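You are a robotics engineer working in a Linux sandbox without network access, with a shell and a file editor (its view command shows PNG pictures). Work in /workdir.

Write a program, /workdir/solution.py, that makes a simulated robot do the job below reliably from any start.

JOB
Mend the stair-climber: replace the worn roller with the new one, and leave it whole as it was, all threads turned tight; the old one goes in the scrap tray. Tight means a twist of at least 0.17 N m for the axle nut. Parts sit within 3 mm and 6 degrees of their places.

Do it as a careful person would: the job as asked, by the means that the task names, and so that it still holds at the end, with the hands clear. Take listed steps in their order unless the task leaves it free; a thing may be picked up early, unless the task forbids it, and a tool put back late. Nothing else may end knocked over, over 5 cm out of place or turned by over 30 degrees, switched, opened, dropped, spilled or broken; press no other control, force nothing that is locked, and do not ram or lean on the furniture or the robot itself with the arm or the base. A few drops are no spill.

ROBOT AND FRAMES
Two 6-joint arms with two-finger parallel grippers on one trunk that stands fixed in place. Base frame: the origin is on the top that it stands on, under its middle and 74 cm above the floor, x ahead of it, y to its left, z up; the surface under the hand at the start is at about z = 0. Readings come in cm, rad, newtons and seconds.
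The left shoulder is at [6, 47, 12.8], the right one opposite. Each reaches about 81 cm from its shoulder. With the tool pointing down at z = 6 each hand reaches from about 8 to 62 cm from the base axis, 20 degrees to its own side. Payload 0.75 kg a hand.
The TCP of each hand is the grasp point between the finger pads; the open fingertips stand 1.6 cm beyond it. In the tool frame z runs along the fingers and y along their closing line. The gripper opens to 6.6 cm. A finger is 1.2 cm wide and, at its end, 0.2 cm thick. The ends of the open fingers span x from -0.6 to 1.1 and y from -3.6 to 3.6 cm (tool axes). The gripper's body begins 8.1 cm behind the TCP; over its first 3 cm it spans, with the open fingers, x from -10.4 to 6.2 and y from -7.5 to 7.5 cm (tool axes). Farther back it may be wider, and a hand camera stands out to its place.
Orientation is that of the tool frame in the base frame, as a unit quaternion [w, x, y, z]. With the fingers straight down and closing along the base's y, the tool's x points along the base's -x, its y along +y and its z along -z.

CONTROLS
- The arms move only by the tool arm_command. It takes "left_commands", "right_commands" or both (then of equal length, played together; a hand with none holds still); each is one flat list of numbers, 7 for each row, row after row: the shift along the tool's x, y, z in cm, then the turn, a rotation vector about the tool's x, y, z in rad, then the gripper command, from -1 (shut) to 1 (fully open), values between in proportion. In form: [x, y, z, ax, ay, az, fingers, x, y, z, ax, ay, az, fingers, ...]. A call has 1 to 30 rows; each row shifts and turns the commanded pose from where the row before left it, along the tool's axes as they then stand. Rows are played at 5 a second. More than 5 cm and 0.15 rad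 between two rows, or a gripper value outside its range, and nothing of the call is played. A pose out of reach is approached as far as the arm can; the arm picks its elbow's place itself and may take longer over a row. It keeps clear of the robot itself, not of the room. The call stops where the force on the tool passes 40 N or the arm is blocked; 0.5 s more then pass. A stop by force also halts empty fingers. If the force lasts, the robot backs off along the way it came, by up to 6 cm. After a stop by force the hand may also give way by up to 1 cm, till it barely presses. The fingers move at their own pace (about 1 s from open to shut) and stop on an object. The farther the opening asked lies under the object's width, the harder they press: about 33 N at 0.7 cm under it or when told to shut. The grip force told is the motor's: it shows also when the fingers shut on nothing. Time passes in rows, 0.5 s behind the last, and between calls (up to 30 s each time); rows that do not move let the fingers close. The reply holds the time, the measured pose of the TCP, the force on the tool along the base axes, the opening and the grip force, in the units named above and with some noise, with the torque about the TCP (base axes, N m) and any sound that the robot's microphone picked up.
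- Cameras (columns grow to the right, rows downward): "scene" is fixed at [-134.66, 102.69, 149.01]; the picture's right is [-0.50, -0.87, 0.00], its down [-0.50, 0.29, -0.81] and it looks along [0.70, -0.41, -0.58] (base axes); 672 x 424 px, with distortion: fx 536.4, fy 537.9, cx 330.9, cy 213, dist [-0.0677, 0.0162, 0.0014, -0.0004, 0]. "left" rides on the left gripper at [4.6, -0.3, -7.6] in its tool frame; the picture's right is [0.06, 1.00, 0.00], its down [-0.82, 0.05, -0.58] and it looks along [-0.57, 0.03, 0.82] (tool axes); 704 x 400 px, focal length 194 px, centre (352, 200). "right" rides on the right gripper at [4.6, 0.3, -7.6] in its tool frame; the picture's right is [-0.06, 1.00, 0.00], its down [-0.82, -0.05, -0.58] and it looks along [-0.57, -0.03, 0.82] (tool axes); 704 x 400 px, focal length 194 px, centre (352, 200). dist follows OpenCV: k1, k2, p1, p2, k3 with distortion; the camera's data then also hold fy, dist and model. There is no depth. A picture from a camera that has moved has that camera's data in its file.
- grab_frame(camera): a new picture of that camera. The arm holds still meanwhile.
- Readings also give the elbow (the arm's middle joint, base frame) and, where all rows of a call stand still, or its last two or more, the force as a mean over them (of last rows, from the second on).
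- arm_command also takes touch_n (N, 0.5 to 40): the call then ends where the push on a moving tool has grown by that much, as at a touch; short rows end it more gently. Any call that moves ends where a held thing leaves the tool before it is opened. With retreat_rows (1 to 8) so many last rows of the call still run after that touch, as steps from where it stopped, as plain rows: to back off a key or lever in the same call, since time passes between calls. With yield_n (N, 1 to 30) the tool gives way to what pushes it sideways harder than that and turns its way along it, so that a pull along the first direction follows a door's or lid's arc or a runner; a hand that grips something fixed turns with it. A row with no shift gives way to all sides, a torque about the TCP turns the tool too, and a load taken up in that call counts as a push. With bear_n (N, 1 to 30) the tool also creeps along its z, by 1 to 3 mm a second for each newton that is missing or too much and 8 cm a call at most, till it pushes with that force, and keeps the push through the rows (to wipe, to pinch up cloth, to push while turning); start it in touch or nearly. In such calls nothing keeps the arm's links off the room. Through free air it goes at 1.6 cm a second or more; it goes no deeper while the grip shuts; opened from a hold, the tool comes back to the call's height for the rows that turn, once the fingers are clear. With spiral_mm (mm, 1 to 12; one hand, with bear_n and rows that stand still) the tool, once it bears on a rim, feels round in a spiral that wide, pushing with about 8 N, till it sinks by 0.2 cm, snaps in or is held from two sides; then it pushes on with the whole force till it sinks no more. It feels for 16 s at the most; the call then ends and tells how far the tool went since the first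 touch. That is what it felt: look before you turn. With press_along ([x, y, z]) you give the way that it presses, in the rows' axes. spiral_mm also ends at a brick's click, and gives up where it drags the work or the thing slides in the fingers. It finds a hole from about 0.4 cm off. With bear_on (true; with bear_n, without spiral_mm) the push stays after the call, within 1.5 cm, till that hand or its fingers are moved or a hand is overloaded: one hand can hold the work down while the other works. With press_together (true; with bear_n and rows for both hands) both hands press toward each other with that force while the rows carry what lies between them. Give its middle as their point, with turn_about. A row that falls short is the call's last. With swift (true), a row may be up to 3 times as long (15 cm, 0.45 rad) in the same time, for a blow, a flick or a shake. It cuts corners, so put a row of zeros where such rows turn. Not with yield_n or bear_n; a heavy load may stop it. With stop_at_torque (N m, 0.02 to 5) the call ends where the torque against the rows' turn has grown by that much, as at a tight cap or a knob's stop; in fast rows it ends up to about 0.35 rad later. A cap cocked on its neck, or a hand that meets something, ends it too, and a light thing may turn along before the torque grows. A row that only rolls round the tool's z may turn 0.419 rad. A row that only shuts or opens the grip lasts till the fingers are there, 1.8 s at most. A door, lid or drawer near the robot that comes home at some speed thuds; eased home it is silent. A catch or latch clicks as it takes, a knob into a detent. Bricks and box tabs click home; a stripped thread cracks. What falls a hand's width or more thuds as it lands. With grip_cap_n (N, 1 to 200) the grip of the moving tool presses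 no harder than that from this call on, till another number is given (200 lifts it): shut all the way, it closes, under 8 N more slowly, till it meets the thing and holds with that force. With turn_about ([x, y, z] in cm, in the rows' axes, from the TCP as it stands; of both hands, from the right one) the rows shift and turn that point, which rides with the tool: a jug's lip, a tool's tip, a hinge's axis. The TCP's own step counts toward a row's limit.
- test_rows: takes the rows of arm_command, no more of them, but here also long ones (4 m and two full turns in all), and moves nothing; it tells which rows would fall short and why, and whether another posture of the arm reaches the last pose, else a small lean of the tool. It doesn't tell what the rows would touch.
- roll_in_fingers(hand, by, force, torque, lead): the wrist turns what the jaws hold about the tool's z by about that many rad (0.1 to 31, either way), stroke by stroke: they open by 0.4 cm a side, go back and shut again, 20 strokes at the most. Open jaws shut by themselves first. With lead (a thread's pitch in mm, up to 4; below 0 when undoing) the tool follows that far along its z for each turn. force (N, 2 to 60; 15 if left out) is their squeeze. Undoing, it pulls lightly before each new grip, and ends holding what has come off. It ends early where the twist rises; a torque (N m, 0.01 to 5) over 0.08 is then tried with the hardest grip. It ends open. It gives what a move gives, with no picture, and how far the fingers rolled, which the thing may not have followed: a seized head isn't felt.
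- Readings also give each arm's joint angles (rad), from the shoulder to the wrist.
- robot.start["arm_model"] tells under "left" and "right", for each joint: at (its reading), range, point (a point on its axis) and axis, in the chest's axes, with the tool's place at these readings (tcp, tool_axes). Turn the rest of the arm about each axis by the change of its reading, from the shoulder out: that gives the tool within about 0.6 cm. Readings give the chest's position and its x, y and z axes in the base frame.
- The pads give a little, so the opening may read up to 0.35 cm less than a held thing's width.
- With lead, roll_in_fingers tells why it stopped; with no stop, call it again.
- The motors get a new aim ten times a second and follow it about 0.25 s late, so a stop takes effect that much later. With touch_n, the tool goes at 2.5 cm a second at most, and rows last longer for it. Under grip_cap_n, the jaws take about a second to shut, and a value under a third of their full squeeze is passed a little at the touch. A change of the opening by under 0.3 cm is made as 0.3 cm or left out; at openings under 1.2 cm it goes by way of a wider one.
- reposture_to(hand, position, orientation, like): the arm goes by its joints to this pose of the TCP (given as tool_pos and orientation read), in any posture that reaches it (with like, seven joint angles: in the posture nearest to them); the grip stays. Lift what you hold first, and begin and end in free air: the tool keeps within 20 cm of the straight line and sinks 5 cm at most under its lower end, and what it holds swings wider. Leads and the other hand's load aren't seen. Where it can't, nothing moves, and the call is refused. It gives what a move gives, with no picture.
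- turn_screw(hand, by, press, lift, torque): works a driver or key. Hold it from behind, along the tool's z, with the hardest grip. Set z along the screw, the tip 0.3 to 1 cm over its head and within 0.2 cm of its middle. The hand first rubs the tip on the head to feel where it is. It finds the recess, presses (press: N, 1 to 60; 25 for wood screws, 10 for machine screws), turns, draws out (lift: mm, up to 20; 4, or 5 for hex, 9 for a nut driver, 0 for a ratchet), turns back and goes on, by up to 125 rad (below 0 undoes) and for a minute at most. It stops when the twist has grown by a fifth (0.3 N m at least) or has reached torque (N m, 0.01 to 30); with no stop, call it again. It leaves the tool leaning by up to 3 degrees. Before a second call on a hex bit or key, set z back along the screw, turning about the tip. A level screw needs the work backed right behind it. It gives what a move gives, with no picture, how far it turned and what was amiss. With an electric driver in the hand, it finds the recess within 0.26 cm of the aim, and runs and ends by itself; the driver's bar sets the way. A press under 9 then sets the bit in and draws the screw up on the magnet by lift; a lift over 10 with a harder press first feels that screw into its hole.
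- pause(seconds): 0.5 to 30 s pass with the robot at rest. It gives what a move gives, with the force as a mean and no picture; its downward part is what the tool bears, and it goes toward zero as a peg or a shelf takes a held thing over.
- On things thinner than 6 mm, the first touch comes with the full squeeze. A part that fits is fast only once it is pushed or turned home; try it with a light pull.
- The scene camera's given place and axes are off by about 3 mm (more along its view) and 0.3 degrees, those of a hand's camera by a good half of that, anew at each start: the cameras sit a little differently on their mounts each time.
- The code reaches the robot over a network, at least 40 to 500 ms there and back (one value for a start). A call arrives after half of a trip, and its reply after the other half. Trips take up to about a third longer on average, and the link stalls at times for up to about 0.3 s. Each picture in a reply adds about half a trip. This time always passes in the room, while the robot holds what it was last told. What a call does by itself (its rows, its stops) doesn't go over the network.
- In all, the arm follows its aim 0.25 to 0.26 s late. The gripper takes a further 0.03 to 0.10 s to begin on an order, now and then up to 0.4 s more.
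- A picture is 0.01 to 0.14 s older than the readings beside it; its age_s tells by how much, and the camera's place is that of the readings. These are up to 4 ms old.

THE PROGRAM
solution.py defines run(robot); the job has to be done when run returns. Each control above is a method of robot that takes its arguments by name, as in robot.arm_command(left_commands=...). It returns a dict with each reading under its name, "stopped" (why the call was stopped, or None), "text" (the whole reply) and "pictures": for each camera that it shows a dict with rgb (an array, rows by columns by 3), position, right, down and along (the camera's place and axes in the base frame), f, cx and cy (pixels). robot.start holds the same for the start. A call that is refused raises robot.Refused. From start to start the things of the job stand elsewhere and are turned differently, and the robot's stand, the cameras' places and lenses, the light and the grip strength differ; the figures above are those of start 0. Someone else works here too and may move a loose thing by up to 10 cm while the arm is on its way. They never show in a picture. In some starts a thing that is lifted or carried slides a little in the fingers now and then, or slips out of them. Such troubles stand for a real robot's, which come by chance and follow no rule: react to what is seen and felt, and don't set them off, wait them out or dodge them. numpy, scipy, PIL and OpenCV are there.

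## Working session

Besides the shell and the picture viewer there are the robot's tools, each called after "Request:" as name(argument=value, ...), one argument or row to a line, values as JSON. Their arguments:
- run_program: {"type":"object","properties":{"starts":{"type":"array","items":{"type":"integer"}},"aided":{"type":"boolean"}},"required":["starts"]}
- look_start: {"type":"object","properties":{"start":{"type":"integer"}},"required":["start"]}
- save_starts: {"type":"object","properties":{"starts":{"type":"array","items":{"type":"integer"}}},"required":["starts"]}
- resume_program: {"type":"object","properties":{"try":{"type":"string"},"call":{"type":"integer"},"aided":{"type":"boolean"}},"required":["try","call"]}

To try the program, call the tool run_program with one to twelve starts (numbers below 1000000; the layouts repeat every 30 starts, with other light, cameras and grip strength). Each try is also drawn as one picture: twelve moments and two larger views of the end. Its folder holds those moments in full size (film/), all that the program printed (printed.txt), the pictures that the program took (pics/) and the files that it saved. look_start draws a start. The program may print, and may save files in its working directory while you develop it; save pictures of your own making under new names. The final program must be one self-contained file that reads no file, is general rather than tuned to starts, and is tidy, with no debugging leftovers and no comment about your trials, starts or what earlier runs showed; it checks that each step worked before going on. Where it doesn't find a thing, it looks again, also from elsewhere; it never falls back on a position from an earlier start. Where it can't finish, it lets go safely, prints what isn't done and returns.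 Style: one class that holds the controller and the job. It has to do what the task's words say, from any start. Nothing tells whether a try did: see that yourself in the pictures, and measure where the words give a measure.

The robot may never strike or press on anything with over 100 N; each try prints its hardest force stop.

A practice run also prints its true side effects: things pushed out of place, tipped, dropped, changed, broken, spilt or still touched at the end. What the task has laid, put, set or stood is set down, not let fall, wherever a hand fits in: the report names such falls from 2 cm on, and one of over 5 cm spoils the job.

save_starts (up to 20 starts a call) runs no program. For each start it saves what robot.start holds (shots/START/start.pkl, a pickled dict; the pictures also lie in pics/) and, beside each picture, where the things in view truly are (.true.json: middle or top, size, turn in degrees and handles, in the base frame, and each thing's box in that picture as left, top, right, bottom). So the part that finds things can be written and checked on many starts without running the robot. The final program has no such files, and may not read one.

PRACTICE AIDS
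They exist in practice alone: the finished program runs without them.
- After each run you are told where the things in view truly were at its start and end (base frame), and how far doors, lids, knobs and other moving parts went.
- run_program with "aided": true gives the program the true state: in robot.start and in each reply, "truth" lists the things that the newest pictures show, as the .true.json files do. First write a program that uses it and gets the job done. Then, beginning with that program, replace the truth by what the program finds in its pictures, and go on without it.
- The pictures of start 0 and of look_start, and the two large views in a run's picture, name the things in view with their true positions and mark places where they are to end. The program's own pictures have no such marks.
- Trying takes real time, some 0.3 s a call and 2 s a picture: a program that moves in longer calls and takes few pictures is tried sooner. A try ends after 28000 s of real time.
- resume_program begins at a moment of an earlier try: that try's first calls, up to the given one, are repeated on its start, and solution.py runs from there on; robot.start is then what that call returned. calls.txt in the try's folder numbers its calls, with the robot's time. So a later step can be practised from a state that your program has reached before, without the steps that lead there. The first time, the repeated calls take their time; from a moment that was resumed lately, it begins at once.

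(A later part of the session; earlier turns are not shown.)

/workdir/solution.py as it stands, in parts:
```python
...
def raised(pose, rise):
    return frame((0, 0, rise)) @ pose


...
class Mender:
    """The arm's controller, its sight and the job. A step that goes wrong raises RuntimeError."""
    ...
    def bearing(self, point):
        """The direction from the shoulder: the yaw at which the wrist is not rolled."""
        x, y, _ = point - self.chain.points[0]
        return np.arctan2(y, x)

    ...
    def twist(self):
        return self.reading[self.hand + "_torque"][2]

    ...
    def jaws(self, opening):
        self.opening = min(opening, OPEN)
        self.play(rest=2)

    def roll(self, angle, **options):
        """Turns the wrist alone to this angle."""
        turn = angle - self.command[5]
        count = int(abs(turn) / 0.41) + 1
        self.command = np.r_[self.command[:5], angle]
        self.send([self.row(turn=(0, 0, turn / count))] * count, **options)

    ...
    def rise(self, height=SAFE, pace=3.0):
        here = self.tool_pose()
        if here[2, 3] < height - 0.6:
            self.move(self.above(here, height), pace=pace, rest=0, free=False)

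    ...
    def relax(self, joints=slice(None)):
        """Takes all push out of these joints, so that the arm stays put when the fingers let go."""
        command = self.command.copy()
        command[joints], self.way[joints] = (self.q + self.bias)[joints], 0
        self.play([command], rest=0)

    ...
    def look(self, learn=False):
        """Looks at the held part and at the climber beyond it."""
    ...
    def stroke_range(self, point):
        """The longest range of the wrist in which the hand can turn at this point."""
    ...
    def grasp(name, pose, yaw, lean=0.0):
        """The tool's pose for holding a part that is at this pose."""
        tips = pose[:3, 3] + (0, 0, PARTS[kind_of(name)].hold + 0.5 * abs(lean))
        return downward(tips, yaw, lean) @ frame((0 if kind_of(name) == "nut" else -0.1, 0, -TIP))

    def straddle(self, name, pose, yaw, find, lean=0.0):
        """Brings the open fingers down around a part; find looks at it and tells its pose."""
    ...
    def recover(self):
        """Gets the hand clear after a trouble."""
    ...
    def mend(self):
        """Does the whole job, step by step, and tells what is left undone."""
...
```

```bash
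cd /workdir && sed -n 1,260p solution.py
```

```text
"""Mend the stair-climber: swap its worn roller for the new one and build it up again.

The right hand does the work. Its camera matches a model of the climber to the edges in each picture; that
tells where the hand truly is, and from many such sightings the arm's own errors are learnt. Lengths are in
cm, angles in rad and poses are 4 x 4 matrices. A part's own frame lies in the middle of its underside.
"""
import re
from functools import partial
from types import SimpleNamespace as Data

import cv2
import numpy as np
from scipy import ndimage
from scipy.spatial import Delaunay, cKDTree
from scipy.spatial.transform import Rotation

JOINTS = [0, 1, 3, 4, 5, 6]                                     # the readings' joints that move
SLACK = np.array([3.0, 15.0, 7.0, 4.0, 4.0, 4.5]) * 1e-3        # how far friction lets each trail its aim
STIFFNESS = np.array([50, 120, 200, 50, 40, 10])                # N m per rad
TIP = 1.6                                                       # from the TCP to the fingertips
OPEN = 6.6                                                      # the gripper's widest opening
SAFE = 15.0                                                     # height of the TCP that clears the climber
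THREAD = 34.5                                                   # a nut's way from tight to free
SEATED = 0.6                                                    # how far off its seat a seated part may look
TWIST = 0.29                                                    # N m for the nuts, well above the 0.17 asked
WOOD = np.array([1.16, 1.0, 0.7])                               # the table's hue under neutral light

WORN = "worn roller"

# seat: height of the underside on the climber; hold: height of the fingertips over the underside;
# pin: top of what the part slides on; edge: where that pin first fills the part's bore.
PARTS = {
    "cap": Data(seat=9.3, radius=1.4, height=1.8, hold=0.4, pin=10.15, edge=10.15, colour="red"),
    "collar": Data(seat=8.2, radius=1.52, height=1.0, hold=0.35, pin=10.15, edge=10.15, colour="pale"),
    "nut": Data(seat=7.2, radius=1.18, height=1.6, hold=0.6, pin=7.8, edge=7.8, colour="yellow"),
    "plate": Data(seat=6.7, radius=1.66, height=1.5, hold=0.75, pin=10.15, edge=10.15, colour="blue"),
    "spacer": Data(seat=5.7, radius=1.05, height=1.0, hold=0.25, pin=7.8, edge=6.7, colour="brass"),
    "roller": Data(seat=3.7, radius=2.78, height=2.0, hold=0.5, pin=7.8, edge=6.7, colour="orange"),
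    WORN: Data(seat=3.7, radius=2.78, height=2.0, hold=0.5, pin=7.8, edge=6.7, colour="grey"),
}
TAKE_OFF = ["cap", "collar", "nut0", "nut1", "nut2", "plate", "spacer", WORN]
PUT_ON = ["roller", "spacer", "plate", "nut0", "nut1", "nut2", "collar", "cap"]
AXLES = [5.2 * np.array([np.cos(a), np.sin(a)]) for a in np.radians([0, 120, 240])]
TRAY = Data(length=8.5, width=6.0, height=3.0, floor=0.4)       # half its length and width
CELL = 0.5                                                      # the table is mapped on a grid of such cells
TABLE = np.stack(np.meshgrid(np.arange(-14, 52, CELL), np.arange(-56, 42, CELL), [0.0], indexing="ij"), -1)[:, :, 0]
# Places and yaws from which the hand's camera overlooks the table.
LOOKOUTS = [((20, -9, 26), 1.0), ((19, -22, 26), 0.0), ((15, -18, 26), 3.0), ((15, -2, 22), -0.2),
            ((27, -30, 29), 0.3), ((26, -8, 24), 1.8), ((12, -12, 24), 1.4), ((27, -36, 24), 1.9),
            ((7, -22, 22), 1.6)]
WAYPOINTS = [(18, -17), (16, -4), (13, -27)]                    # for ways around the robot's mast
MAST = [(5, 4), (3.3, 10), (1.7, 14), (1.7, 19), (1.7, 24), (1.7, 29), (1.7, 40)]       # radius at each height


def frame(position=(0, 0, 0), turn=(0, 0, 0)):
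    pose = np.eye(4)
    pose[:3, :3] = Rotation.from_rotvec(turn).as_matrix()
    pose[:3, 3] = position
    return pose


def frame_of(position, axes):
    return frame(position, Rotation.from_matrix(np.transpose(axes)).as_rotvec())


def turn_of(pose):
    return Rotation.from_matrix(pose[:3, :3]).as_rotvec()


def yaw_of(pose):
    return np.arctan2(pose[1, 0], pose[0, 0])


def wrap(angle):
    return (angle + np.pi) % (2 * np.pi) - np.pi


def inv(pose):
    return np.linalg.inv(pose)


def apply(pose, points):
    return np.asarray(points) @ pose[:3, :3].T + pose[:3, 3]


def gap(goal, pose):
    """The shift and the turn from a pose to the goal."""
    return np.r_[goal[:3, 3] - pose[:3, 3], turn_of(goal @ inv(pose))]


def apart(a, b):
    """Distance seen from above."""
    return np.linalg.norm(np.asarray(a)[..., :2] - np.asarray(b)[..., :2], axis=-1)


def raised(pose, rise):
    return frame((0, 0, rise)) @ pose


def downward(position, yaw, lean=0.0):
    """Tool pose with the fingers down and the camera looking along yaw; they point that way by the lean."""
    return frame(position, (0, 0, yaw)) @ np.diag([-1.0, 1.0, -1.0, 1.0]) @ frame(turn=(0, -lean, 0))


def ramp(x, low, high):
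    return np.clip((x - low) / (high - low), 0, 1)


def disc(radius):
    steps = np.arange(-int(radius), int(radius) + 1)
    return np.hypot(steps, steps[:, None]) <= radius


def lathe(profile, centre=(0, 0), sides=40):
    """Points on a round body, given by its radius at some heights."""
    a = np.arange(sides) * 2 * np.pi / sides
    return np.vstack([np.c_[centre[0] + r * np.cos(a), centre[1] + r * np.sin(a), np.full(sides, z)]
                      for r, z in profile])


def box(x, y, z):
    return np.array([[a, b, c] for a in x for b in y for c in z], float)


def placed(pose, shapes):
    return [(apply(pose, cloud), colour, solid) for cloud, colour, solid in shapes]


def kind_of(name):
    return name.rstrip("012")


def likeness(colour, rgb):
    """How far each pixel is of that colour, from 0 to 1; None for "any"."""
    r, g, b = rgb[..., 0], rgb[..., 1], rgb[..., 2]
    top = np.maximum(np.maximum(r, g), b) + 8
    warm, gold = (r - g) / top, (g - b) / top
    rules = {
        "red": lambda: ramp(warm, 0.25, 0.45) * ramp(gold, 0.16, 0.06),
        "ruddy": lambda: ramp(warm, 0.22, 0.38) * ramp(gold, 0.34, 0.24),
        "orange": lambda: ramp(warm, 0.16, 0.28) * ramp(gold, 0.06, 0.16),
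        "yellow": lambda: np.maximum(ramp(gold, 0.3, 0.44) * ramp(warm, 0.32, 0.22),
                                     0.7 * ramp(np.minimum(r, g), 244, 252)),
        "brass": lambda: ramp(warm + gold, 0.45, 0.65) * ramp(warm, 0.42, 0.32),
        "pale": lambda: ramp(abs(warm + gold), 0.28, 0.1) * ramp(top, 50, 90),
        "grey": lambda: ramp(abs(warm + gold - 0.11), 0.22, 0.11) * ramp(top, 252, 235),
        "blue": lambda: ramp(warm + gold, 0.1, -0.15),
        "dark": lambda: ramp(top, 150, 70),
        "wood": lambda: (ramp(gold, 0.08, 0.14) * ramp(gold, 0.38, 0.32) * ramp(warm, 0.26, 0.2) * ramp(top, 70, 90)),
    }
    return rules[colour]() if colour in rules else None


class Mender:
    """The arm's controller, its sight and the job. A step that goes wrong raises RuntimeError."""

    def __init__(self, robot):
        self.robot, self.reading, self.rested = robot, robot.start, True
        self.site = self.tray = None        # poses of the climber's stand and of the tray
        self.worn = None                    # number of the axle with the worn roller
        self.bare = None                    # which cells of the table are free
        self.plate_place = None             # kept free for the plate, which needs the most room
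        self.held = None                    # the part in the fingers, with its pose in the tool's frame
        self.walls = self.mast = np.vstack([lathe([(r, z)], (-0.15 * z, 0), 16) for r, z in MAST])
        self.berth = 1.0                    # the robot refuses poses close to its mast
        self.cap_is_fast = True             # follows the cap's snap and pop
        self.scrapped = False               # whether the hand has laid the worn roller in the tray
        self.star = np.eye(4)               # the star has some play on its stand
        self.mounted = set(TAKE_OFF)        # the parts that are on the climber
        self.tight = {"nut0", "nut1", "nut2"}
        self.thread = dict.fromkeys(self.tight, THREAD)     # how far each nut is turned on
        self.loose = {}                     # poses of the parts on the table
        self.failed = []                    # tool poses from which one of them could not be taken
        self.wood = 1e4 * WOOD              # sum of the table's pixels seen so far
        self.use_arm("left")

    # ---------------------------------------------------------------- kinematics

    def use_arm(self, hand):
        """Takes over this arm's model and its camera's place."""
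        start = self.robot.start
        model = start["arm_model"][hand]
        chest = frame_of(start["chest position"], start["chest axes"])
        axes = np.array(model["axis"])[JOINTS] @ chest[:3, :3].T
        self.hand, self.opening = hand, OPEN
        self.chain = Data(at=np.array(model["at"])[JOINTS], limits=np.array(model["range"])[JOINTS],
                          points=apply(chest, np.array(model["point"])[JOINTS]),
                          axes=axes / np.linalg.norm(axes, axis=1, keepdims=True),
                          tool=chest @ frame_of(model["tcp"], model["tool_axes"]))
        self.errors, self.fix, self.sightings = np.zeros(8), np.eye(4), []
        self.way, self.bias = np.zeros(6), np.zeros(6)
        self.q = self.read_joints(start)
        self.command = self.q.copy()
        picture = start["pictures"][hand]
        camera = frame_of(picture["position"], [picture[k] for k in ("right", "down", "along")])
        self.given_mount = self.mount = inv(self.forward(self.q)[0]) @ camera

    def forward(self, q):
        """The tool's pose as the robot reckons it, and its Jacobian."""
        chain = self.chain
        turns = Rotation.from_rotvec(chain.axes * (q - chain.at)[:, None]).as_matrix()
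        pose, points, axes = np.eye(4), [], []
        for turn, point, axis in zip(turns, chain.points, chain.axes):
            points.append(apply(pose, point))
            axes.append(pose[:3, :3] @ axis)
            step = np.eye(4)
            step[:3, :3], step[:3, 3] = turn, point - turn @ point
            pose = pose @ step
        pose = pose @ chain.tool
        return pose, np.vstack([np.cross(axes, pose[:3, 3] - points).T, np.transpose(axes)])

    def modelled(self, q, errors):
        """The same with six joint offsets and the sag of shoulder and elbow."""
        jacobian = self.forward(q)[1]
        q = q + errors[:6]
        q[1:3] -= errors[6:] * jacobian[2, 1:3] / 35
        return self.forward(q)

    def tool_pose(self, q=None):
        """The tool's true pose, as far as the sightings tell it."""
        return self.fix @ self.modelled(self.q if q is None else q, self.errors)[0]

    def solve(self, goal, q):
        """Joint angles for this pose near q, or None. All but the wrist's roll are within their ranges."""
        goal, (low, high) = inv(self.fix) @ goal, self.chain.limits.T
        for _ in range(25):
            pose, jacobian = self.modelled(q, self.errors)
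            step = np.linalg.lstsq(jacobian, gap(goal, pose), rcond=None)[0]
            q = q + step * min(1, 0.4 / max(abs(step).max(), 1e-9))
            if abs(step).max() < 5e-5:
                return q if ((q > low + 0.05) & (q < high - 0.05))[:5].all() else None
        return None

    def bearing(self, point):
        """The direction from the shoulder: the yaw at which the wrist is not rolled."""
        x, y, _ = point - self.chain.points[0]
        return np.arctan2(y, x)

    def posture(self, goal):
        """Joint angles for this pose with the elbow up, or None."""
        bearing = self.bearing(goal[:3, 3])
        q = self.solve(goal, np.array([bearing, 0, 1.5, 0, 1.5, bearing - yaw_of(goal) + np.pi]))
        return None if q is None or abs(wrap(q[5])) > 3.03 else np.r_[q[:5], wrap(q[5])]

    def reaches(self, goal):
        q = self.posture(goal)
        return q is not None and q[2] > 0.35 and abs(q[5]) < 2.9

    def read_joints(self, reading):
        """The joint angles, made finer by the tool's pose in the same reading."""
        q = np.array(reading[self.hand + "_joint angles"])[JOINTS]
        pose, jacobian = self.forward(q)
        told = frame(reading[self.hand + "_tool_pos"],
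                     Rotation.from_quat(np.roll(reading[self.hand + "_orientation"], -1)).as_rotvec())
        weight = 1 / np.array([0.012] * 3 + [8e-4] * 3)
        rows = np.vstack([np.eye(6) / 8e-4, jacobian * weight[:, None]])
        return q + np.linalg.lstsq(rows, np.r_[np.zeros(6), gap(told, pose) * weight], rcond=None)[0]

    # -------------------------------------------------------------------- motion
```

```bash
cd /workdir && sed -n 260,490p solution.py
```

```text
    def width(self):
        return self.reading[self.hand + "_width"]

    def load(self):
        return self.reading[self.hand + "_wrist_force"][2]

    def twist(self):
        return self.reading[self.hand + "_torque"][2]

    def row(self, shift=(0, 0, 0), turn=(0, 0, 0)):
        return [float(v) for v in (*shift, *turn, 2 * self.opening / OPEN - 1)]

    def send(self, rows, **options):
        """Plays rows. A stop is a trouble unless an option asked for it."""
        self.rested = not any(rows[-1][:6])
        for k in range(0, len(rows), 30):
            try:
                self.reading = self.robot.arm_command(**{self.hand + "_commands": sum(rows[k:k + 30], [])}, **options)
            except self.robot.Refused:
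                self.command = self.q + self.bias
                raise
            self.q = self.read_joints(self.reading)
            text = self.reading["text"]
            for sound in re.findall("snap|click|pop", "".join(re.findall("heard:.*", text))):
                self.cap_is_fast = sound != "pop"
            if self.reading["stopped"] or "out of reach" in text:
                self.command, self.way = self.q + self.bias, np.zeros(6)
                self.berth += 0.4 * ("robot's body" in text)
                if options and self.reading["stopped"]:
                    return
                raise RuntimeError((self.reading["stopped"] or "the arm fell short").split(" (the")[0])

    def play(self, commands=(), rest=1):
        """Leads the arm's aim through these joint angles."""
        rows, last = [], self.forward(self.command)[0]
        for command in commands:
            pose = self.forward(command)[0]
            step = inv(last) @ pose
            turn = turn_of(step)
            count = int(max(np.linalg.norm(step[:3, 3]) / 4.8, np.linalg.norm(turn) / 0.145)) + 1
            rows += [self.row(apply(frame(turn=-turn * k / count), step[:3, 3] / count), turn / count)
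                     for k in range(count)]
            last, self.command = pose, command
        self.send(rows + [self.row()] * rest)

    def jaws(self, opening):
        self.opening = min(opening, OPEN)
        self.play(rest=2)

    def roll(self, angle, **options):
        """Turns the wrist alone to this angle."""
        turn = angle - self.command[5]
        count = int(abs(turn) / 0.41) + 1
        self.command = np.r_[self.command[:5], angle]
        self.send([self.row(turn=(0, 0, turn / count))] * count, **options)

    def route(self, q, goals, pace):
        """Joint angles from q along straight ways through these poses, with the wrist rolling as its range allows."""
        path = [q]
        for goal in goals:
            start, roll, end = self.tool_pose(path[-1]), path[-1][5], self.posture(goal)
            if end is None:
                raise RuntimeError("a pose is out of reach")
            shift, turn = np.split(gap(goal, start), 2)
            count = int(max(np.linalg.norm(shift) / pace, np.linalg.norm(turn) / 0.135, abs(end[5] - roll) / 0.135)) + 1
            for share in np.r_[np.arange(1, count), count - 0.2, count] / count:
                pose = frame(turn=turn * share) @ start
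                pose[:3, 3] = start[:3, 3] + shift * share
                q = self.solve(pose, q)
                if q is None:
                    raise RuntimeError("a way is out of reach")
                path.append(np.r_[q[:5], roll + share * (end[5] - roll)])
            q = path[-1]
        return path[1:]

    def move(self, *goals, pace=3.0, rest=1, free=True):
        """Goes through these poses, with each joint's aim ahead of it by its friction."""
        commands, lead, turning, moved = [], self.command - self.q, self.q.copy(), np.zeros(6, bool)
        for q in self.route(self.q, goals, pace):
            going = abs(q - turning) > 0.003
            self.way[going] = np.sign(q - turning)[going]
            turning[going], moved = q[going], moved | going
            lead = np.where(going, self.bias + self.way * SLACK, lead)
            commands.append(q + lead)
        self.play(commands, rest)
        if np.linalg.norm(gap(goals[-1], self.tool_pose()) * [1, 1, 1, 15, 15, 15]) > 3:
            self.relax()
            raise RuntimeError("the hand has not followed")
        if free:
            self.bias[moved] += 0.5 * (self.command - self.q - self.way * SLACK - self.bias)[moved]

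    def above(self, pose, height):
        """The same pose at this height, drawn in toward the shoulder as far as reach demands."""
        bearing = self.bearing(pose[:3, 3])
        poses = [frame((-draw * np.cos(bearing), -draw * np.sin(bearing), height - pose[2, 3])) @ pose
                 for draw in range(8)]
        return next((high for high in poses if (q := self.posture(high)) is not None and q[2] > 0.3), poses[0])

    def rise(self, height=SAFE, pace=3.0):
        here = self.tool_pose()
        if here[2, 3] < height - 0.6:
            self.move(self.above(here, height), pace=pace, rest=0, free=False)

    def squeeze(self, goals):
        """How much room is wanting, summed along the way through these poses."""
        load = apply(self.held.pose, self.points(self.shapes(self.held.name))) if self.held else np.zeros((0, 3))
        try:
            path = self.route(self.q, goals, 3.0)
        except RuntimeError:
            return np.inf
        return sum(max(3 - self.room(self.tool_pose(q), self.width(), self.walls, load), 0) ** 2 for q in path)

    def travel(self, goal):
        """Goes up, across above the climber and down; by way of an open place where the straight way is tight."""
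        height = SAFE + 3.5 * (self.tilt() > 0.5)
        self.rise(height)
        self.fix = np.eye(4)
        way = [self.above(goal, height) if goal[2, 3] < height - 0.5 else goal]
        if self.squeeze(way) > 1 and self.posture(way[0]) is not None:
            rolls, points = (self.q[5], self.posture(way[0])[5]), [(*point, height) for point in WAYPOINTS]
            detours = [[downward(point, self.bearing(point) - roll) for roll in rolls] + way for point in points]
            way = min([way] + detours, key=lambda goals: self.squeeze(goals) + 0.4 * len(goals))
        self.move(*way, *([] if way[-1] is goal else [goal]), rest=2)

    def glide(self, goal, along=(0, 0, -1)):
        """Comes down on a pose in short steps, each of which makes up for the miss of the last."""
        slope = np.divide(along, along[2])
        if self.tool_pose()[2, 3] > goal[2, 3] + 1.4:
            self.move(frame(0.9 * slope) @ goal, pace=0.6, rest=0)
        for _ in range(8):
            left = self.tool_pose()[2, 3] - goal[2, 3]
            if left < 0.1:
                return
            q = self.solve(frame(max(left - 0.5, 0.35 * left) * slope) @ goal, self.q)
            if q is None or self.command[1] - self.q[1] - self.bias[1] > 2.2 * SLACK[1]:
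                break
            step = q - self.q
            if step[1] > 0.002:
                step[1] += 0.8 * (1 - self.way[1]) * SLACK[1]
                self.way[1] = 1
            self.play([self.command + 0.6 * step, self.command + step], rest=0)
        if left > 0.25:
            raise RuntimeError("the hand does not get down")

    def offset(self, goal):
        """The fingertips' way to the goal, outward, sideways and up, and what each joint does to it."""
        pose, tip = self.tool_pose(), np.array([0, 0, TIP])
        jacobian = self.forward(self.q)[1]
        jacobian = jacobian[:3] + np.cross(jacobian[3:].T, pose[:3, :3] @ tip).T
        side = jacobian[:, 0] / np.linalg.norm(jacobian[:, 0])
        axes = np.array([np.cross(side, (0, 0, 1)), side, (0, 0, 1)])
        return axes @ (apply(goal, tip) - apply(pose, tip)), axes @ jacobian

    def settle(self, goal, within):
        """Nudges the fingertips over the goal with the wrist, which leaves their height alone."""
        for gain in np.linspace(1, 0.4, 7):
            miss, jacobian = self.offset(goal)
            if np.hypot(*miss[:2]) < within / np.sqrt(gain):
                return
            step = np.zeros(6)
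            for axis, joint in ((0, 4), (1, 3)):
                if abs(miss[axis]) > 0.6 * within:
                    step[joint] = 0.8 * miss[axis] / jacobian[axis, joint]
            way = np.where(step, np.sign(step), self.way)
            step += 0.5 * gain * (way - self.way) * SLACK
            self.way = way
            self.play([self.command + gain * step])

    def heave(self, rise):
        """Raises or lowers the hand by the shoulder alone, which is straight; tells how far it went."""
        command, before = self.command.copy(), self.tool_pose()[2, 3]
        self.way[1] = -np.sign(rise)
        command[1] = self.q[1] + self.bias[1] + self.way[1] * SLACK[1] + rise / self.forward(self.q)[1][2, 1]
        self.play([(self.command + command) / 2, command], rest=2)
        return self.tool_pose()[2, 3] - before

    def lift(self, rise):
        """Raises the hand a little, pulling with a few newtons at most."""
        goal = self.tool_pose()[2, 3] + rise
        self.heave(rise)
        for _ in range(4):
            left = goal - self.tool_pose()[2, 3]
            if left < 0.1:
                return
            self.play([self.command + np.eye(6)[1] * left / self.forward(self.q)[1][2, 1]], rest=2)

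    def touch_down(self, most):
        """Lowers the hand till what it holds rests on something; tells whether it did."""
        floor = self.tool_pose()[2, 3] - most
        while self.tool_pose()[2, 3] > floor:
            if self.heave(-0.35) > -0.12 and self.heave(-0.5) > -0.15 and self.bears():
                return True
        return False

    def bears(self):
        """Whether the hand, having stopped on its way down, rests on something and does not just stick by friction."""
        height = self.tool_pose()[2, 3]
        for _ in range(3):
            if self.load() > 7:
                break
            self.play([self.command + 0.005 * np.eye(6)[1]], rest=2)
            if self.tool_pose()[2, 3] < height - 0.12:
                self.bias[1] = self.command[1] - self.q[1] - SLACK[1]
                return False
        return True

    def relax(self, joints=slice(None)):
        """Takes all push out of these joints, so that the arm stays put when the fingers let go."""
        command = self.command.copy()
        command[joints], self.way[joints] = (self.q + self.bias)[joints], 0
        self.play([command], rest=0)

    def push(self, force):
        """What to add to the aim for a downward force."""
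        return -force * self.forward(self.q)[1][2] / 100 / STIFFNESS

    # --------------------------------------------------------------------- sight

    def snap(self):
        """Takes a picture with the hand at rest."""
        if not self.rested:
            self.play()
        picture = self.robot.grab_frame(camera=self.hand)["pictures"][self.hand]
        view = Data(image=self.balance(picture["rgb"]), f=picture["f"], q=self.q, width=self.width(),
                    centre=np.array([picture["cx"], picture["cy"]]) - 0.5, camera=self.tool_pose() @ self.mount)
        self.mask_fingers(view)
        return view

    def balance(self, rgb):
        """Takes the colour cast out of a picture by the hue of the table; white stays white."""
```

```bash
cd /workdir && sed -n 1148,1356p solution.py
```

```text
    # -------------------------------------------------------------------- survey

    def survey(self, _):
        """Finds the climber, learns the arm's errors around it and maps the table."""
        if self.hand == "left":
            self.move(downward((24, 47, 26), 0))    # out of the right hand's way
            self.use_arm("right")
        for lookout in LOOKOUTS:
            self.travel(downward(*lookout))
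            view = self.snap()
            if self.calibrate_mount(view) and self.find_climber(view):
                self.travel(downward(self.site[:3, 3] + (0, 0, 19), 1.3))
                views = [view, self.snap()]
                if self.find_climber(views[-1]):
                    break
        else:
            raise RuntimeError("the climber is not to be seen")
        hub = self.site[:3, 3]
        near = [(hub + (0, 0, SAFE), 2.2), (hub + (0, -6, SAFE), 1.3), (hub + (0, 0, SAFE), 0.35)]
        for point, yaw in near + [LOOKOUTS[k] for k in (3, 1, 4, 2)]:
            self.travel(downward(point, yaw))
            views.append(self.snap())
            self.sight(views[-1], (10, 7, 4, 2, 2), learn=True)
        if len(self.sightings) < 4:
            raise RuntimeError("the climber was not seen well enough")
        for view in views:
            view.camera = self.modelled(view.q, self.errors)[0] @ self.mount
        self.map_table(views)
        if not self.find_tray(views):
            self.locate_tray()
        self.raise_walls()
        found = [pose for view in views[::-1] for pose in self.search(view, "roller")]
        if found:
            self.loose["roller"] = max(found, key=lambda a: sum(apart(a[:3, 3], b[:3, 3]) < 1.5 for b in found))
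        else:
            self.locate("roller")
        self.bare |= apart(TABLE, self.loose["roller"][:3, 3]) < 4.5
        self.raise_walls()
        self.plate_place = self.choose_place("plate")[0]

    def touch_cap(self):
        """Sets the nearly shut fingertips on the top of the cap."""
        top = self.site[:3, 3] + (0, 0, PARTS["cap"].seat + PARTS["cap"].height + TIP)
        goal = downward(top, self.seat_yaw("cap")) @ frame((-0.23, 0, 0))
        self.travel(raised(goal, 2.5))
        self.look()
        self.jaws(0.4)
        self.glide(raised(goal, 0.8))
        self.settle(goal, 0.1)
        if not self.touch_down(1.6):
            raise RuntimeError("the cap was not felt")

    def gauge_fingers(self, _):
        """Finds by touch how far the fingertips are from the camera, which a picture tells only roughly."""
        self.touch_cap()
        self.look()
        error = apply(self.tool_pose(), (0, 0, TIP))[2] - PARTS["cap"].seat - PARTS["cap"].height + 0.06
        self.rise(pace=1.0)
        if abs(error) > 0.7:
            raise RuntimeError("the cap was not felt where it is seen")
        ray = (0.23, 0, TIP) - self.mount[:3, 3]
        shift = frame(-ray * error / ray[2])
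        self.mount = shift @ self.mount
        self.sightings = [(q, seen @ inv(shift)) for q, seen in self.sightings]
        self.learn_errors()

    def locate_tray(self):
        """Looks for the tray from more and more places."""
        views = []
        for point, yaw in (LOOKOUTS[3], ((13, 4, 19), 1.4), ((20, 2, 19), 2.2), *LOOKOUTS[:3]):
            self.travel(downward(point, yaw))
            views.append(self.snap())
            if self.held:
                self.look_in_hand(views[-1])
            if self.find_tray(views):
                return
        raise RuntimeError("the tray is not to be seen")

    # ------------------------------------------------------------------ handling

    @staticmethod
    def grasp(name, pose, yaw, lean=0.0):
        """The tool's pose for holding a part that is at this pose."""
        tips = pose[:3, 3] + (0, 0, PARTS[kind_of(name)].hold + 0.5 * abs(lean))
        return downward(tips, yaw, lean) @ frame((0 if kind_of(name) == "nut" else -0.1, 0, -TIP))

    def straddle(self, name, pose, yaw, find, lean=0.0):
        """Brings the open fingers down around a part; find looks at it and tells its pose."""
        part = PARTS[kind_of(name)]
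        self.jaws(2 * part.radius + 1.5)
        self.travel(raised(self.grasp(name, pose, yaw, lean), max(part.height, 1.6) + 0.8))
        pose = find(pose, True)
        self.glide(self.grasp(name, pose, yaw, lean))
        pose = find(pose, False)
        goal = self.grasp(name, pose, yaw, lean)
        for _ in range(3):
            self.settle(goal, 0.08 if kind_of(name) == "nut" else 0.15)
            miss = self.offset(goal)[0]
            if miss[2] < 0.27:
                break
            self.lift(miss[2] - 0.1)
        if np.linalg.norm(self.offset(goal)[0]) > 0.45:
            raise RuntimeError(f"the fingers did not get around the {name}")
        return pose

    def grip(self, name, pose, width=None):
        """Shuts the fingers on a part that is at this pose, and checks by their width that they hold it."""
        part = PARTS[kind_of(name)]
        self.jaws(0)
        if name != "plate":
            pose = pose @ frame(turn=(0, 0, yaw_of(inv(pose) @ self.tool_pose())))
        self.held = Data(name=name, pose=inv(self.tool_pose()) @ pose, width=width or 2 * part.radius)
        self.held.pose[1, 3] -= apply(self.held.pose, (0, 0, part.height / 2))[1]
        if not self.gripping():
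            self.let_go()
            raise RuntimeError(f"the fingers missed the {name}")

    def let_go(self):
        self.relax()
        self.jaws(self.held.width + 1.2)
        self.held = None

    def seat_yaw(self, name):
        """The hand's yaw for a part on the climber: beside the shaft the fingers close across the star's arm."""
        point = (self.site @ self.seat(name))[:3, 3] + (0, 0, 2)
        if name in ("cap", "collar", "plate"):
            yaws = self.bearing(point) + np.radians(np.arange(-150, 151, 15))
            return min(yaws, key=lambda yaw: (0.1 * abs(yaw - self.bearing(point))
                                              - min(self.room(downward(point, yaw), 5, self.walls), 2.5)))
        inward = np.arctan2(*(self.site[:3, 3] - point)[1::-1])
        return min((inward, inward + np.pi), key=lambda yaw: abs(wrap(yaw - self.bearing(point))))

    def height_over_seat(self):
        return (inv(self.site @ self.seat(self.held.name)) @ self.tool_pose() @ self.held.pose)[2, 3]

    def unmount(self, name, height=0.0):
        """Takes a part off the climber, where it sits at this height over its seat."""
        def find(_, learn):
            self.look(learn)
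            return raised(self.site @ self.seat(name), height)

        part, seat = PARTS[kind_of(name)], self.site @ self.seat(name)
        if name not in self.tight and (height > 0.3 or kind_of(name) == "nut"):
            self.mounted.discard(name)
        if kind_of(name) == "nut":
            height = 0.15
            low, high = self.stroke_range(self.grasp(name, seat, 0)[:3, 3])
            yaw = self.bearing(seat[:3, 3]) - np.clip(0, low, high)
            self.unscrew(name, self.straddle(name, raised(seat, height), yaw, find), low, high)
        else:
            self.grip(name, self.straddle(name, raised(seat, height), self.seat_yaw(name), find))
        if name == "cap":
            self.pull_cap()
        self.mounted.discard(name)
        self.loose[name] = frame(seat[:3, 3] * (1, 1, 0), (0, 0, yaw_of(seat)))
        self.rise(part.pin + part.hold + TIP + 1.5, pace=0.6)
        self.look()

    def pull_cap(self):
        """Pulls on the cap harder and harder, till it comes off."""
        start, height = self.command.copy(), self.tool_pose()[2, 3]
        for force in range(4, 36, 3):
            self.play([start - self.push(force)])
            if self.tool_pose()[2, 3] > height + 0.25:
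                self.cap_is_fast = False
                return
        self.let_go()
        raise RuntimeError("the cap does not come off")

    def stroke(self, name, start, end, **options):
        """Takes a new grip on a nut, clear of the plate, and turns it from one angle of the wrist to another."""
        self.jaws(3.4)
        height = apply(inv(self.site @ self.seat(name)) @ self.tool_pose(), (0, 0, TIP))[2]
        if height < 0.45:
            self.lift(0.75 - height)
            self.relax(joints=1)
        elif height > 1.5 - 0.4 * self.thread[name] / THREAD:
            self.heave(-0.35)
            self.relax(joints=1)
        self.roll(start)
        self.jaws(0)
        if abs(self.width() - 2.3) > 0.3:
            raise RuntimeError("the fingers missed the nut")
        self.roll(end, **options)

    def unscrew(self, name, seat, low, high):
        """Undoes a nut so that it comes free in the middle of a stroke, and lifts it a little."""
        self.tight.discard(name)
        self.relax()
        way = self.thread[name] - (high - low) / 2
        count = int(np.ceil(way / (high - low)))
        for _ in range(count):
            self.stroke(name, high, high - way / count)
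            self.thread[name] -= way / count
        self.mounted.discard(name)
        self.thread[name] = 0
        for _ in range(6):
            self.stroke(name, high, low)
            self.grip(name, raised(seat, 0.45))
            self.lift(0.5)
            self.look()
            if self.height_over_seat() > 0.8:
                return
            self.touch_down(0.8)
            self.let_go()
        raise RuntimeError("the nut does not come off")

    def pick(self, name):
```

```bash
cd /workdir && sed -n 1560,1766p solution.py; cat dev/wrap.py
```

```text
                self.move(self.over_seat(self.height_over_seat() - 0.4, yaw), pace=0.4, rest=0, free=False)
        return False

    def slide_on(self, name):
        """Slides the held part onto its pin and lets go of it."""
        yaw = self.seat_yaw(name)
        self.line_up(yaw)
        if not self.sink(yaw, 0.3 if name == "cap" else 0):
            raise RuntimeError(f"the {name} does not go on")
        if name == "cap":
            self.press(25)
        else:
            self.touch_down(0.4)
        self.let_go()

    def press(self, most):
        """Presses on the cap harder and harder, till it snaps home or the force reads this much."""
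        start, floor = self.command.copy(), self.tool_pose()[2, 3] - 0.5
        for force in np.arange(2, 26, 2.0):
            if self.cap_is_fast or self.load() > most or self.tool_pose()[2, 3] < floor:
                break
            self.play([start + self.push(force)])
        self.relax()

    def press_home(self):
        """Presses on the cap's top with the fingertips, which bear more than a grip on its sides."""
        self.touch_cap()
        self.press(34)
        self.rise(SAFE + 1)
        self.jaws(OPEN)
        if not self.cap_is_fast:
            raise RuntimeError("the cap does not snap home")

    def screw_on(self, name):
        """Sets the held nut on its stud and turns it till it is tight."""
        point = self.over_seat(0.6, 0)[:3, 3]
        low, high = self.stroke_range(point)
        self.line_up(self.bearing(point) - low)
        if not self.touch_down(0.8):
            raise RuntimeError("the stud was not felt")
        self.roll(high)
        self.look()
        miss = inv(self.site @ self.seat(name)) @ self.tool_pose() @ self.held.pose
        if np.hypot(*miss[:2, 3]) > 0.28:
            self.roll(low)
            raise RuntimeError("the nut did not catch")
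        self.let_go()
        excess = self.tool_pose()[2, 3] - TIP - PARTS["nut"].seat - 0.9
        if excess > 0.2:
            self.glide(raised(self.tool_pose(), -excess))
            self.relax()
        thread, free = self.thread, [0.03]
        thread[name] = high - low
        while thread[name] < THREAD - 4:
            sweep = min(high - low, THREAD - 3.9 - thread[name])
            self.stroke(name, low, low + sweep, stop_at_torque=0.2)
            if self.reading["stopped"]:
                break
            free.append(self.twist())
            thread[name] += sweep
        turned, snug = thread[name], None
        while turned < THREAD + 25:
            if self.command[5] > high - 0.25:
                self.stroke(name, low, low + 0.1)
            step = 0.25 if snug is None else 0.08
            self.roll(self.command[5] + step)
            turned += step
            thread[name] = min(turned, THREAD)
            twist = self.twist() - np.median(free)
            if twist < 0.1:
                snug = None
                free.append(self.twist())
            elif snug is None:
                snug = turned
            if twist > TWIST or (snug and turned > snug + 0.7 and twist > 0.2):
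                self.relax()
                self.jaws(3.6)
                if turned < THREAD - 12:
                    raise RuntimeError("the nut is cocked")
                self.tight.add(name)
                return
        raise RuntimeError("the nut does not get tight")

    # ----------------------------------------------------------------------- job

    def may_stay(self, name):
        """Looks for a part that has left the climber; tells whether it lies where it should."""
        self.locate(name)
        in_tray = self.on_tray(self.loose[name][:3, 3], 0)
        if name != WORN:
            return not in_tray
        if in_tray and not self.scrapped:   # it has fallen in, and is set down properly once
            self.scrapped = True
            return False
        return in_tray

    def take_off(self, name, again):
        """Takes a part off the climber and lays it aside; after a trouble it first looks where the part is."""
        if not self.held:
            height = self.on_pin(name) if again else 0.0
            if height is not None:
                self.unmount(name, height)
            elif self.may_stay(name):
                return
            else:
                self.pick(name)
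        self.mounted.discard(name)
        if name == WORN:
            self.level_grip()
            self.scrap()
        else:
            self.park()

    def put_on(self, name, again):
        """Mounts a part and checks its seat; after a trouble it first looks where the part is."""
        if not self.held:
            height = self.on_pin(name) if again else None
            if height is None:
                if again:
                    self.locate(name)
                self.pick(name)
            elif height > SEATED or name in self.thread.keys() - self.tight:
                self.unmount(name, height)
        if self.held:
            self.level_grip()
            if kind_of(name) == "nut":
                self.screw_on(name)
            else:
                self.slide_on(name)
            self.mounted.add(name)
            self.rise(max(PARTS[kind_of(name)].seat + 5.5, 11), pace=1.0)
            if not self.is_seated(self.look(), name):
                raise RuntimeError(f"the {name} is not in its place")
        if name == "cap" and not self.cap_is_fast:
            self.press_home()
        self.loose.pop(name, None)

    def square_up(self, _):
        """Turns the star back to where it stood: the nuts' twist drags it to the end of its play."""
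        def find(*_):
            self.look()
            return self.site @ self.seat("plate")

        self.straddle("plate", self.site @ self.seat("plate"), self.seat_yaw("plate"), find)
        self.jaws(0)
        for _ in range(5):
            self.look()
            if abs(yaw_of(self.star)) < 0.009:
                break
            self.roll(self.command[5] + 0.8 * yaw_of(self.star))
        self.relax()
        self.jaws(4.5)
        self.rise(13, pace=1.0)

    def recover(self):
        """Gets the hand clear after a trouble."""
        if self.held and not self.gripping():
            name, self.held = self.held.name, None
            self.loose[name] = frame((*self.tool_pose()[:2, 3], 0), (0, 0, yaw_of(self.loose.get(name, self.site))))
        if not self.held and self.opening == 0:
            self.relax()
            self.jaws(self.width() + 1.2)
        self.rise(pace=1.0)

    def persist(self, task, step):
        """Tries a step till it works; tells whether it did."""
        for attempt in range(8):
            try:
                if attempt:
                    self.recover()
                step(attempt > 0)
                return True
            except (RuntimeError, self.robot.Refused) as trouble:
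                print(f"{task}: {trouble}")
        return False

    def withdraw(self, again):
        """Sets down what the hand still holds and draws it back."""
        if self.held and not again:
            self.park()
        elif self.held:
            self.touch_down(SAFE)
            self.let_go()
        self.travel(downward(*LOOKOUTS[1]))

    def mend(self):
        """Does the whole job, step by step, and tells what is left undone."""
        steps = [("find the things", self.survey), ("gauge the fingers", self.gauge_fingers)]
        steps += [(f"take off the {name}", partial(self.take_off, name)) for name in TAKE_OFF]
        steps += [(f"put on the {name}", partial(self.put_on, name)) for name in PUT_ON]
        steps.insert(-2, ("square up the star", self.square_up))
        undone = []
        for k, (task, step) in enumerate(steps):
            if self.persist(task, step):
                continue
            if WORN in task and WORN not in self.mounted and not self.held:     # the rest can be done without it
                undone.append(f"lay the {WORN} in the tray")
            else:
                undone += [left for left, _ in steps[k:]]
                break
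        if not self.persist("draw back", self.withdraw):
            undone.append("draw back")
        print("Not done: " + ", ".join(undone) if undone else "The stair-climber is mended.")


def run(robot):
    Mender(robot).mend()


# ======================= development harness (not part of the final program)
import pickle as _pk, time as _time, os as _os, traceback as _tb, sys as _sys
np.set_printoptions(suppress=True, linewidth=200, precision=2)
rad = np.radians
class _Rec:
    def __init__(s, robot):
        s._r = robot; s.start = robot.start; s.Refused = robot.Refused; s.n = 0; s.log = open('log.txt', 'w'); s.raw = open('raw.txt', 'w'); s.truth = robot.start.get('truth'); s.t0 = _time.time(); s.m = None; s.clock = robot.start['clock']
    def say(s, *a): print(f'[{s.n}]', *a, file=s.log, flush=True)
    def __getattr__(s, name):
        def call(**kw):
            r = getattr(s._r, name)(**kw); s.n += 1
            if r.get('truth'): s.truth = r['truth']
            if name not in ('grab_frame',):
                s.clock = r.get('clock', s.clock)
                known = ('clock', 'left', 'right_', 'right joints', 'chest', 'head', 'stops so')
                extra = [l for l in r['text'].split('\n') if not l.startswith(known)]
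                if extra or r['stopped'] or name != 'arm_command': s.say('  !', name, {k: v for k, v in kw.items() if 'commands' not in k}, extra)
            return r
        return call
def say(*a): REC.say(*a)
def truth(name): return [(t['centre'], t['yaw'], t['tilt']) for t in (REC.truth or []) if name in t['name'] and 'centre' in t]
def _state(m): return {k: v for k, v in vars(m).items() if k not in ('robot', 'reading')}
def _line(m):
    p = m.tool_pose(); r = m.reading; h = m.hand; s = p if m.site is None else inv(m.site) @ p
    t = f"tip {apply(s, (0, 0, TIP))} ax {np.degrees(s[:2, 2]).round(1)} j6 {m.q[5]:.2f} lag {np.round((m.command - m.q) * 1e3).astype(int)} F {r[h + '_wrist_force']} Tz {r[h + '_torque'][2]} w {r[h + '_width']}"
    if m.held:
        q = inv(m.site @ m.seat(m.held.name)) @ p @ m.held.pose
        if np.hypot(*q[:2, 3]) < 2: t += f" PART {(q[:3, 3] * 10).round(1)} {np.degrees(q[:2, 2]).round(1)}" + (f" yaw {np.degrees(yaw_of(q)):.1f}" if m.held.name == 'plate' else '')
    return t
def _short(x):
    if isinstance(x, np.ndarray): return str(x[:3, 3]) if x.shape == (4, 4) else str(x) if x.size < 7 else '..'
    if isinstance(x, (float, np.floating)): return f'{x:.2f}'
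    if isinstance(x, (list, tuple)): return '(' + ','.join(_short(v) for v in x[:4]) + ')'
    if isinstance(x, Data): return '{' + ' '.join(k + '=' + _short(v) + (str(v[:3, 2]) if k == 'pose' else '') for k, v in vars(x).items() if k != 'high') + '}' if not hasattr(x, 'image') else 'V'
    if isinstance(x, (str, int, bool, np.bool_)) or x is None: return str(x)
    return '_'
def harness(robot):
    global REC
    REC = _Rec(robot); _os.makedirs('v', exist_ok=True)
    snap0, send0, fit0 = Mender.snap, Mender.send, Mender.fit
    def snap(self):
        v = snap0(self); d = dict(vars(v)); d['image'] = None; d['mask'] = None
        cv2.imwrite(f'v/{REC.n:04d}.png', v.image.astype('u1')[..., ::-1])
        st = _state(self); st.pop('sightings'); st.pop('walls'); st.pop('mast'); st['bare'] = None if self.bare is None else np.packbits(self.bare)
        _pk.dump(dict(view=d, state=st, truth=REC.truth), open(f'v/{REC.n:04d}.pkl', 'wb'))
        return v
    def send(self, rows, **o):
        try: return send0(self, rows, **o)
        finally:
            f = _sys._getframe(1); names = []
            while f and len(names) < 4:
                if f.f_code.co_name not in ('play', 'traced'): names.append(f.f_code.co_name)
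                f = f.f_back
            print(f'[{REC.n}] {REC.clock}', '<'.join(names[:3]), _line(self), file=REC.raw, flush=True)
    def fit(self, view, shapes, prior, *a, **k):
        f = fit0(self, view, shapes, prior, *a, **k); who = _sys._getframe(1).f_code.co_name
        if _sys._getframe(2).f_code.co_name != 'search' and who not in ('find_climber',):
            g = gap(f.pose, prior); print(f'[{REC.n}]    fit {who} {f.share:.2f} {f.count} d {(g[:3] * 10).round(1)} {np.degrees(g[3:]).round(1)}', file=REC.raw, flush=True)
        return f
    Mender.snap, Mender.send, Mender.fit = snap, send, fit
    def trace(name, state):
        f0 = getattr(Mender, name)
        def traced(self, *a, **k):
            try: r = f0(self, *a, **k)
            except Exception as e:
                say('  X', name, _short(a), repr(e)[:150]); raise
            if name == 'look_in_hand': say('  held', self.held.name, (self.held.pose[:3, 3] * 10).round(1), np.degrees(self.held.pose[:2, 2]).round(1))
            else: say(name, _short(a), '->', _short(r), _line(self) if state else '')
            if name in ('survey', 'take_off', 'put_on'): save_state(self, name + (a[0] if name != 'survey' else ''))
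            return r
        setattr(Mender, name, traced)
    for name in TRACE.split():
        if hasattr(Mender, name.rstrip('*')): trace(name.rstrip('*'), name.endswith('*'))
    return REC
TRACE = '''survey take_off put_on find_climber find_tray locate locate_tray choose_place stroke_range straddle* grip* unscrew* pull_cap* look_in_hand
 scrap on_pin tray_poses line_up* feel_around* sink* press* press_home* screw_on* is_seated touch_down* recover square_up* gauge_fingers* touch_cap*
 search_askew choose_askew_hold pick_askew* check_put'''
def save_state(m, tag):
    _pk.dump((REC.n, _state(m)), open(f'state_{tag}.pkl', 'wb')); say('STATE', tag, 'real', round(_time.time() - REC.t0), 'clock', m.reading['clock'])
def load_state(robot, path):
    m = Mender(robot) if 'arm_model' in robot.start and 'left' in robot.start.get('pictures', {}) else Mender.__new__(Mender)
    n, d = _pk.load(open(path, 'rb')); vars(m).update(d); m.robot = robot; m.reading = robot.start; REC.n = n
    return m
_run0 = run
def run(robot):
    try: _run0(harness(robot))
    except Exception as e:
        say(_tb.format_exc()); print('ENDED', repr(e)[:200])
```

```bash
cd /workdir && cat > dev/measure_tail.py <<'EOF'


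# ======================= twist measurement (not part of the final program)
def run(robot):
    m = Mender(robot)
    m.mend()
    for name in ("nut0", "nut1", "nut2"):
        try:
            seat = m.site @ m.seat(name)
            def find(_, learn):
                m.look(learn)
                return raised(m.site @ m.seat(name), 0.15)
            low, high = m.stroke_range(m.grasp(name, seat, 0)[:3, 3])
            m.straddle(name, raised(seat, 0.15), m.bearing(seat[:3, 3]) - np.clip(0, low, high), find)
            m.relax()
            m.jaws(3.4)
            m.roll(high)
            air = []
            for _ in range(4):
                m.roll(m.command[5] - 0.04)
                air.append(m.twist())
            m.jaws(0)
            q0, log = m.q[5], []
            for k in range(34):
                m.roll(m.command[5] - (0.02 if k < 20 else 0.1))
                log.append((m.q[5] - q0, m.twist()))
            log = np.array(log)
            free = np.median(log[-5:, 1])
            print(name, "air", np.round(air, 2), "free", free, "peak over free", round(float(free - log[:, 1].min()), 3))
            print("   ", " ".join(f"{a:.2f}:{t:.2f}" for a, t in log))
            m.relax()
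            m.jaws(3.6)
            m.rise(13, pace=1.0)
        except Exception as e:
            print(name, "measure failed", repr(e))
            m.recover()
EOF
cat dev/main_v14.py dev/measure_tail.py > solution.py && python -m py_compile solution.py && echo ok
```

```text
ok
```

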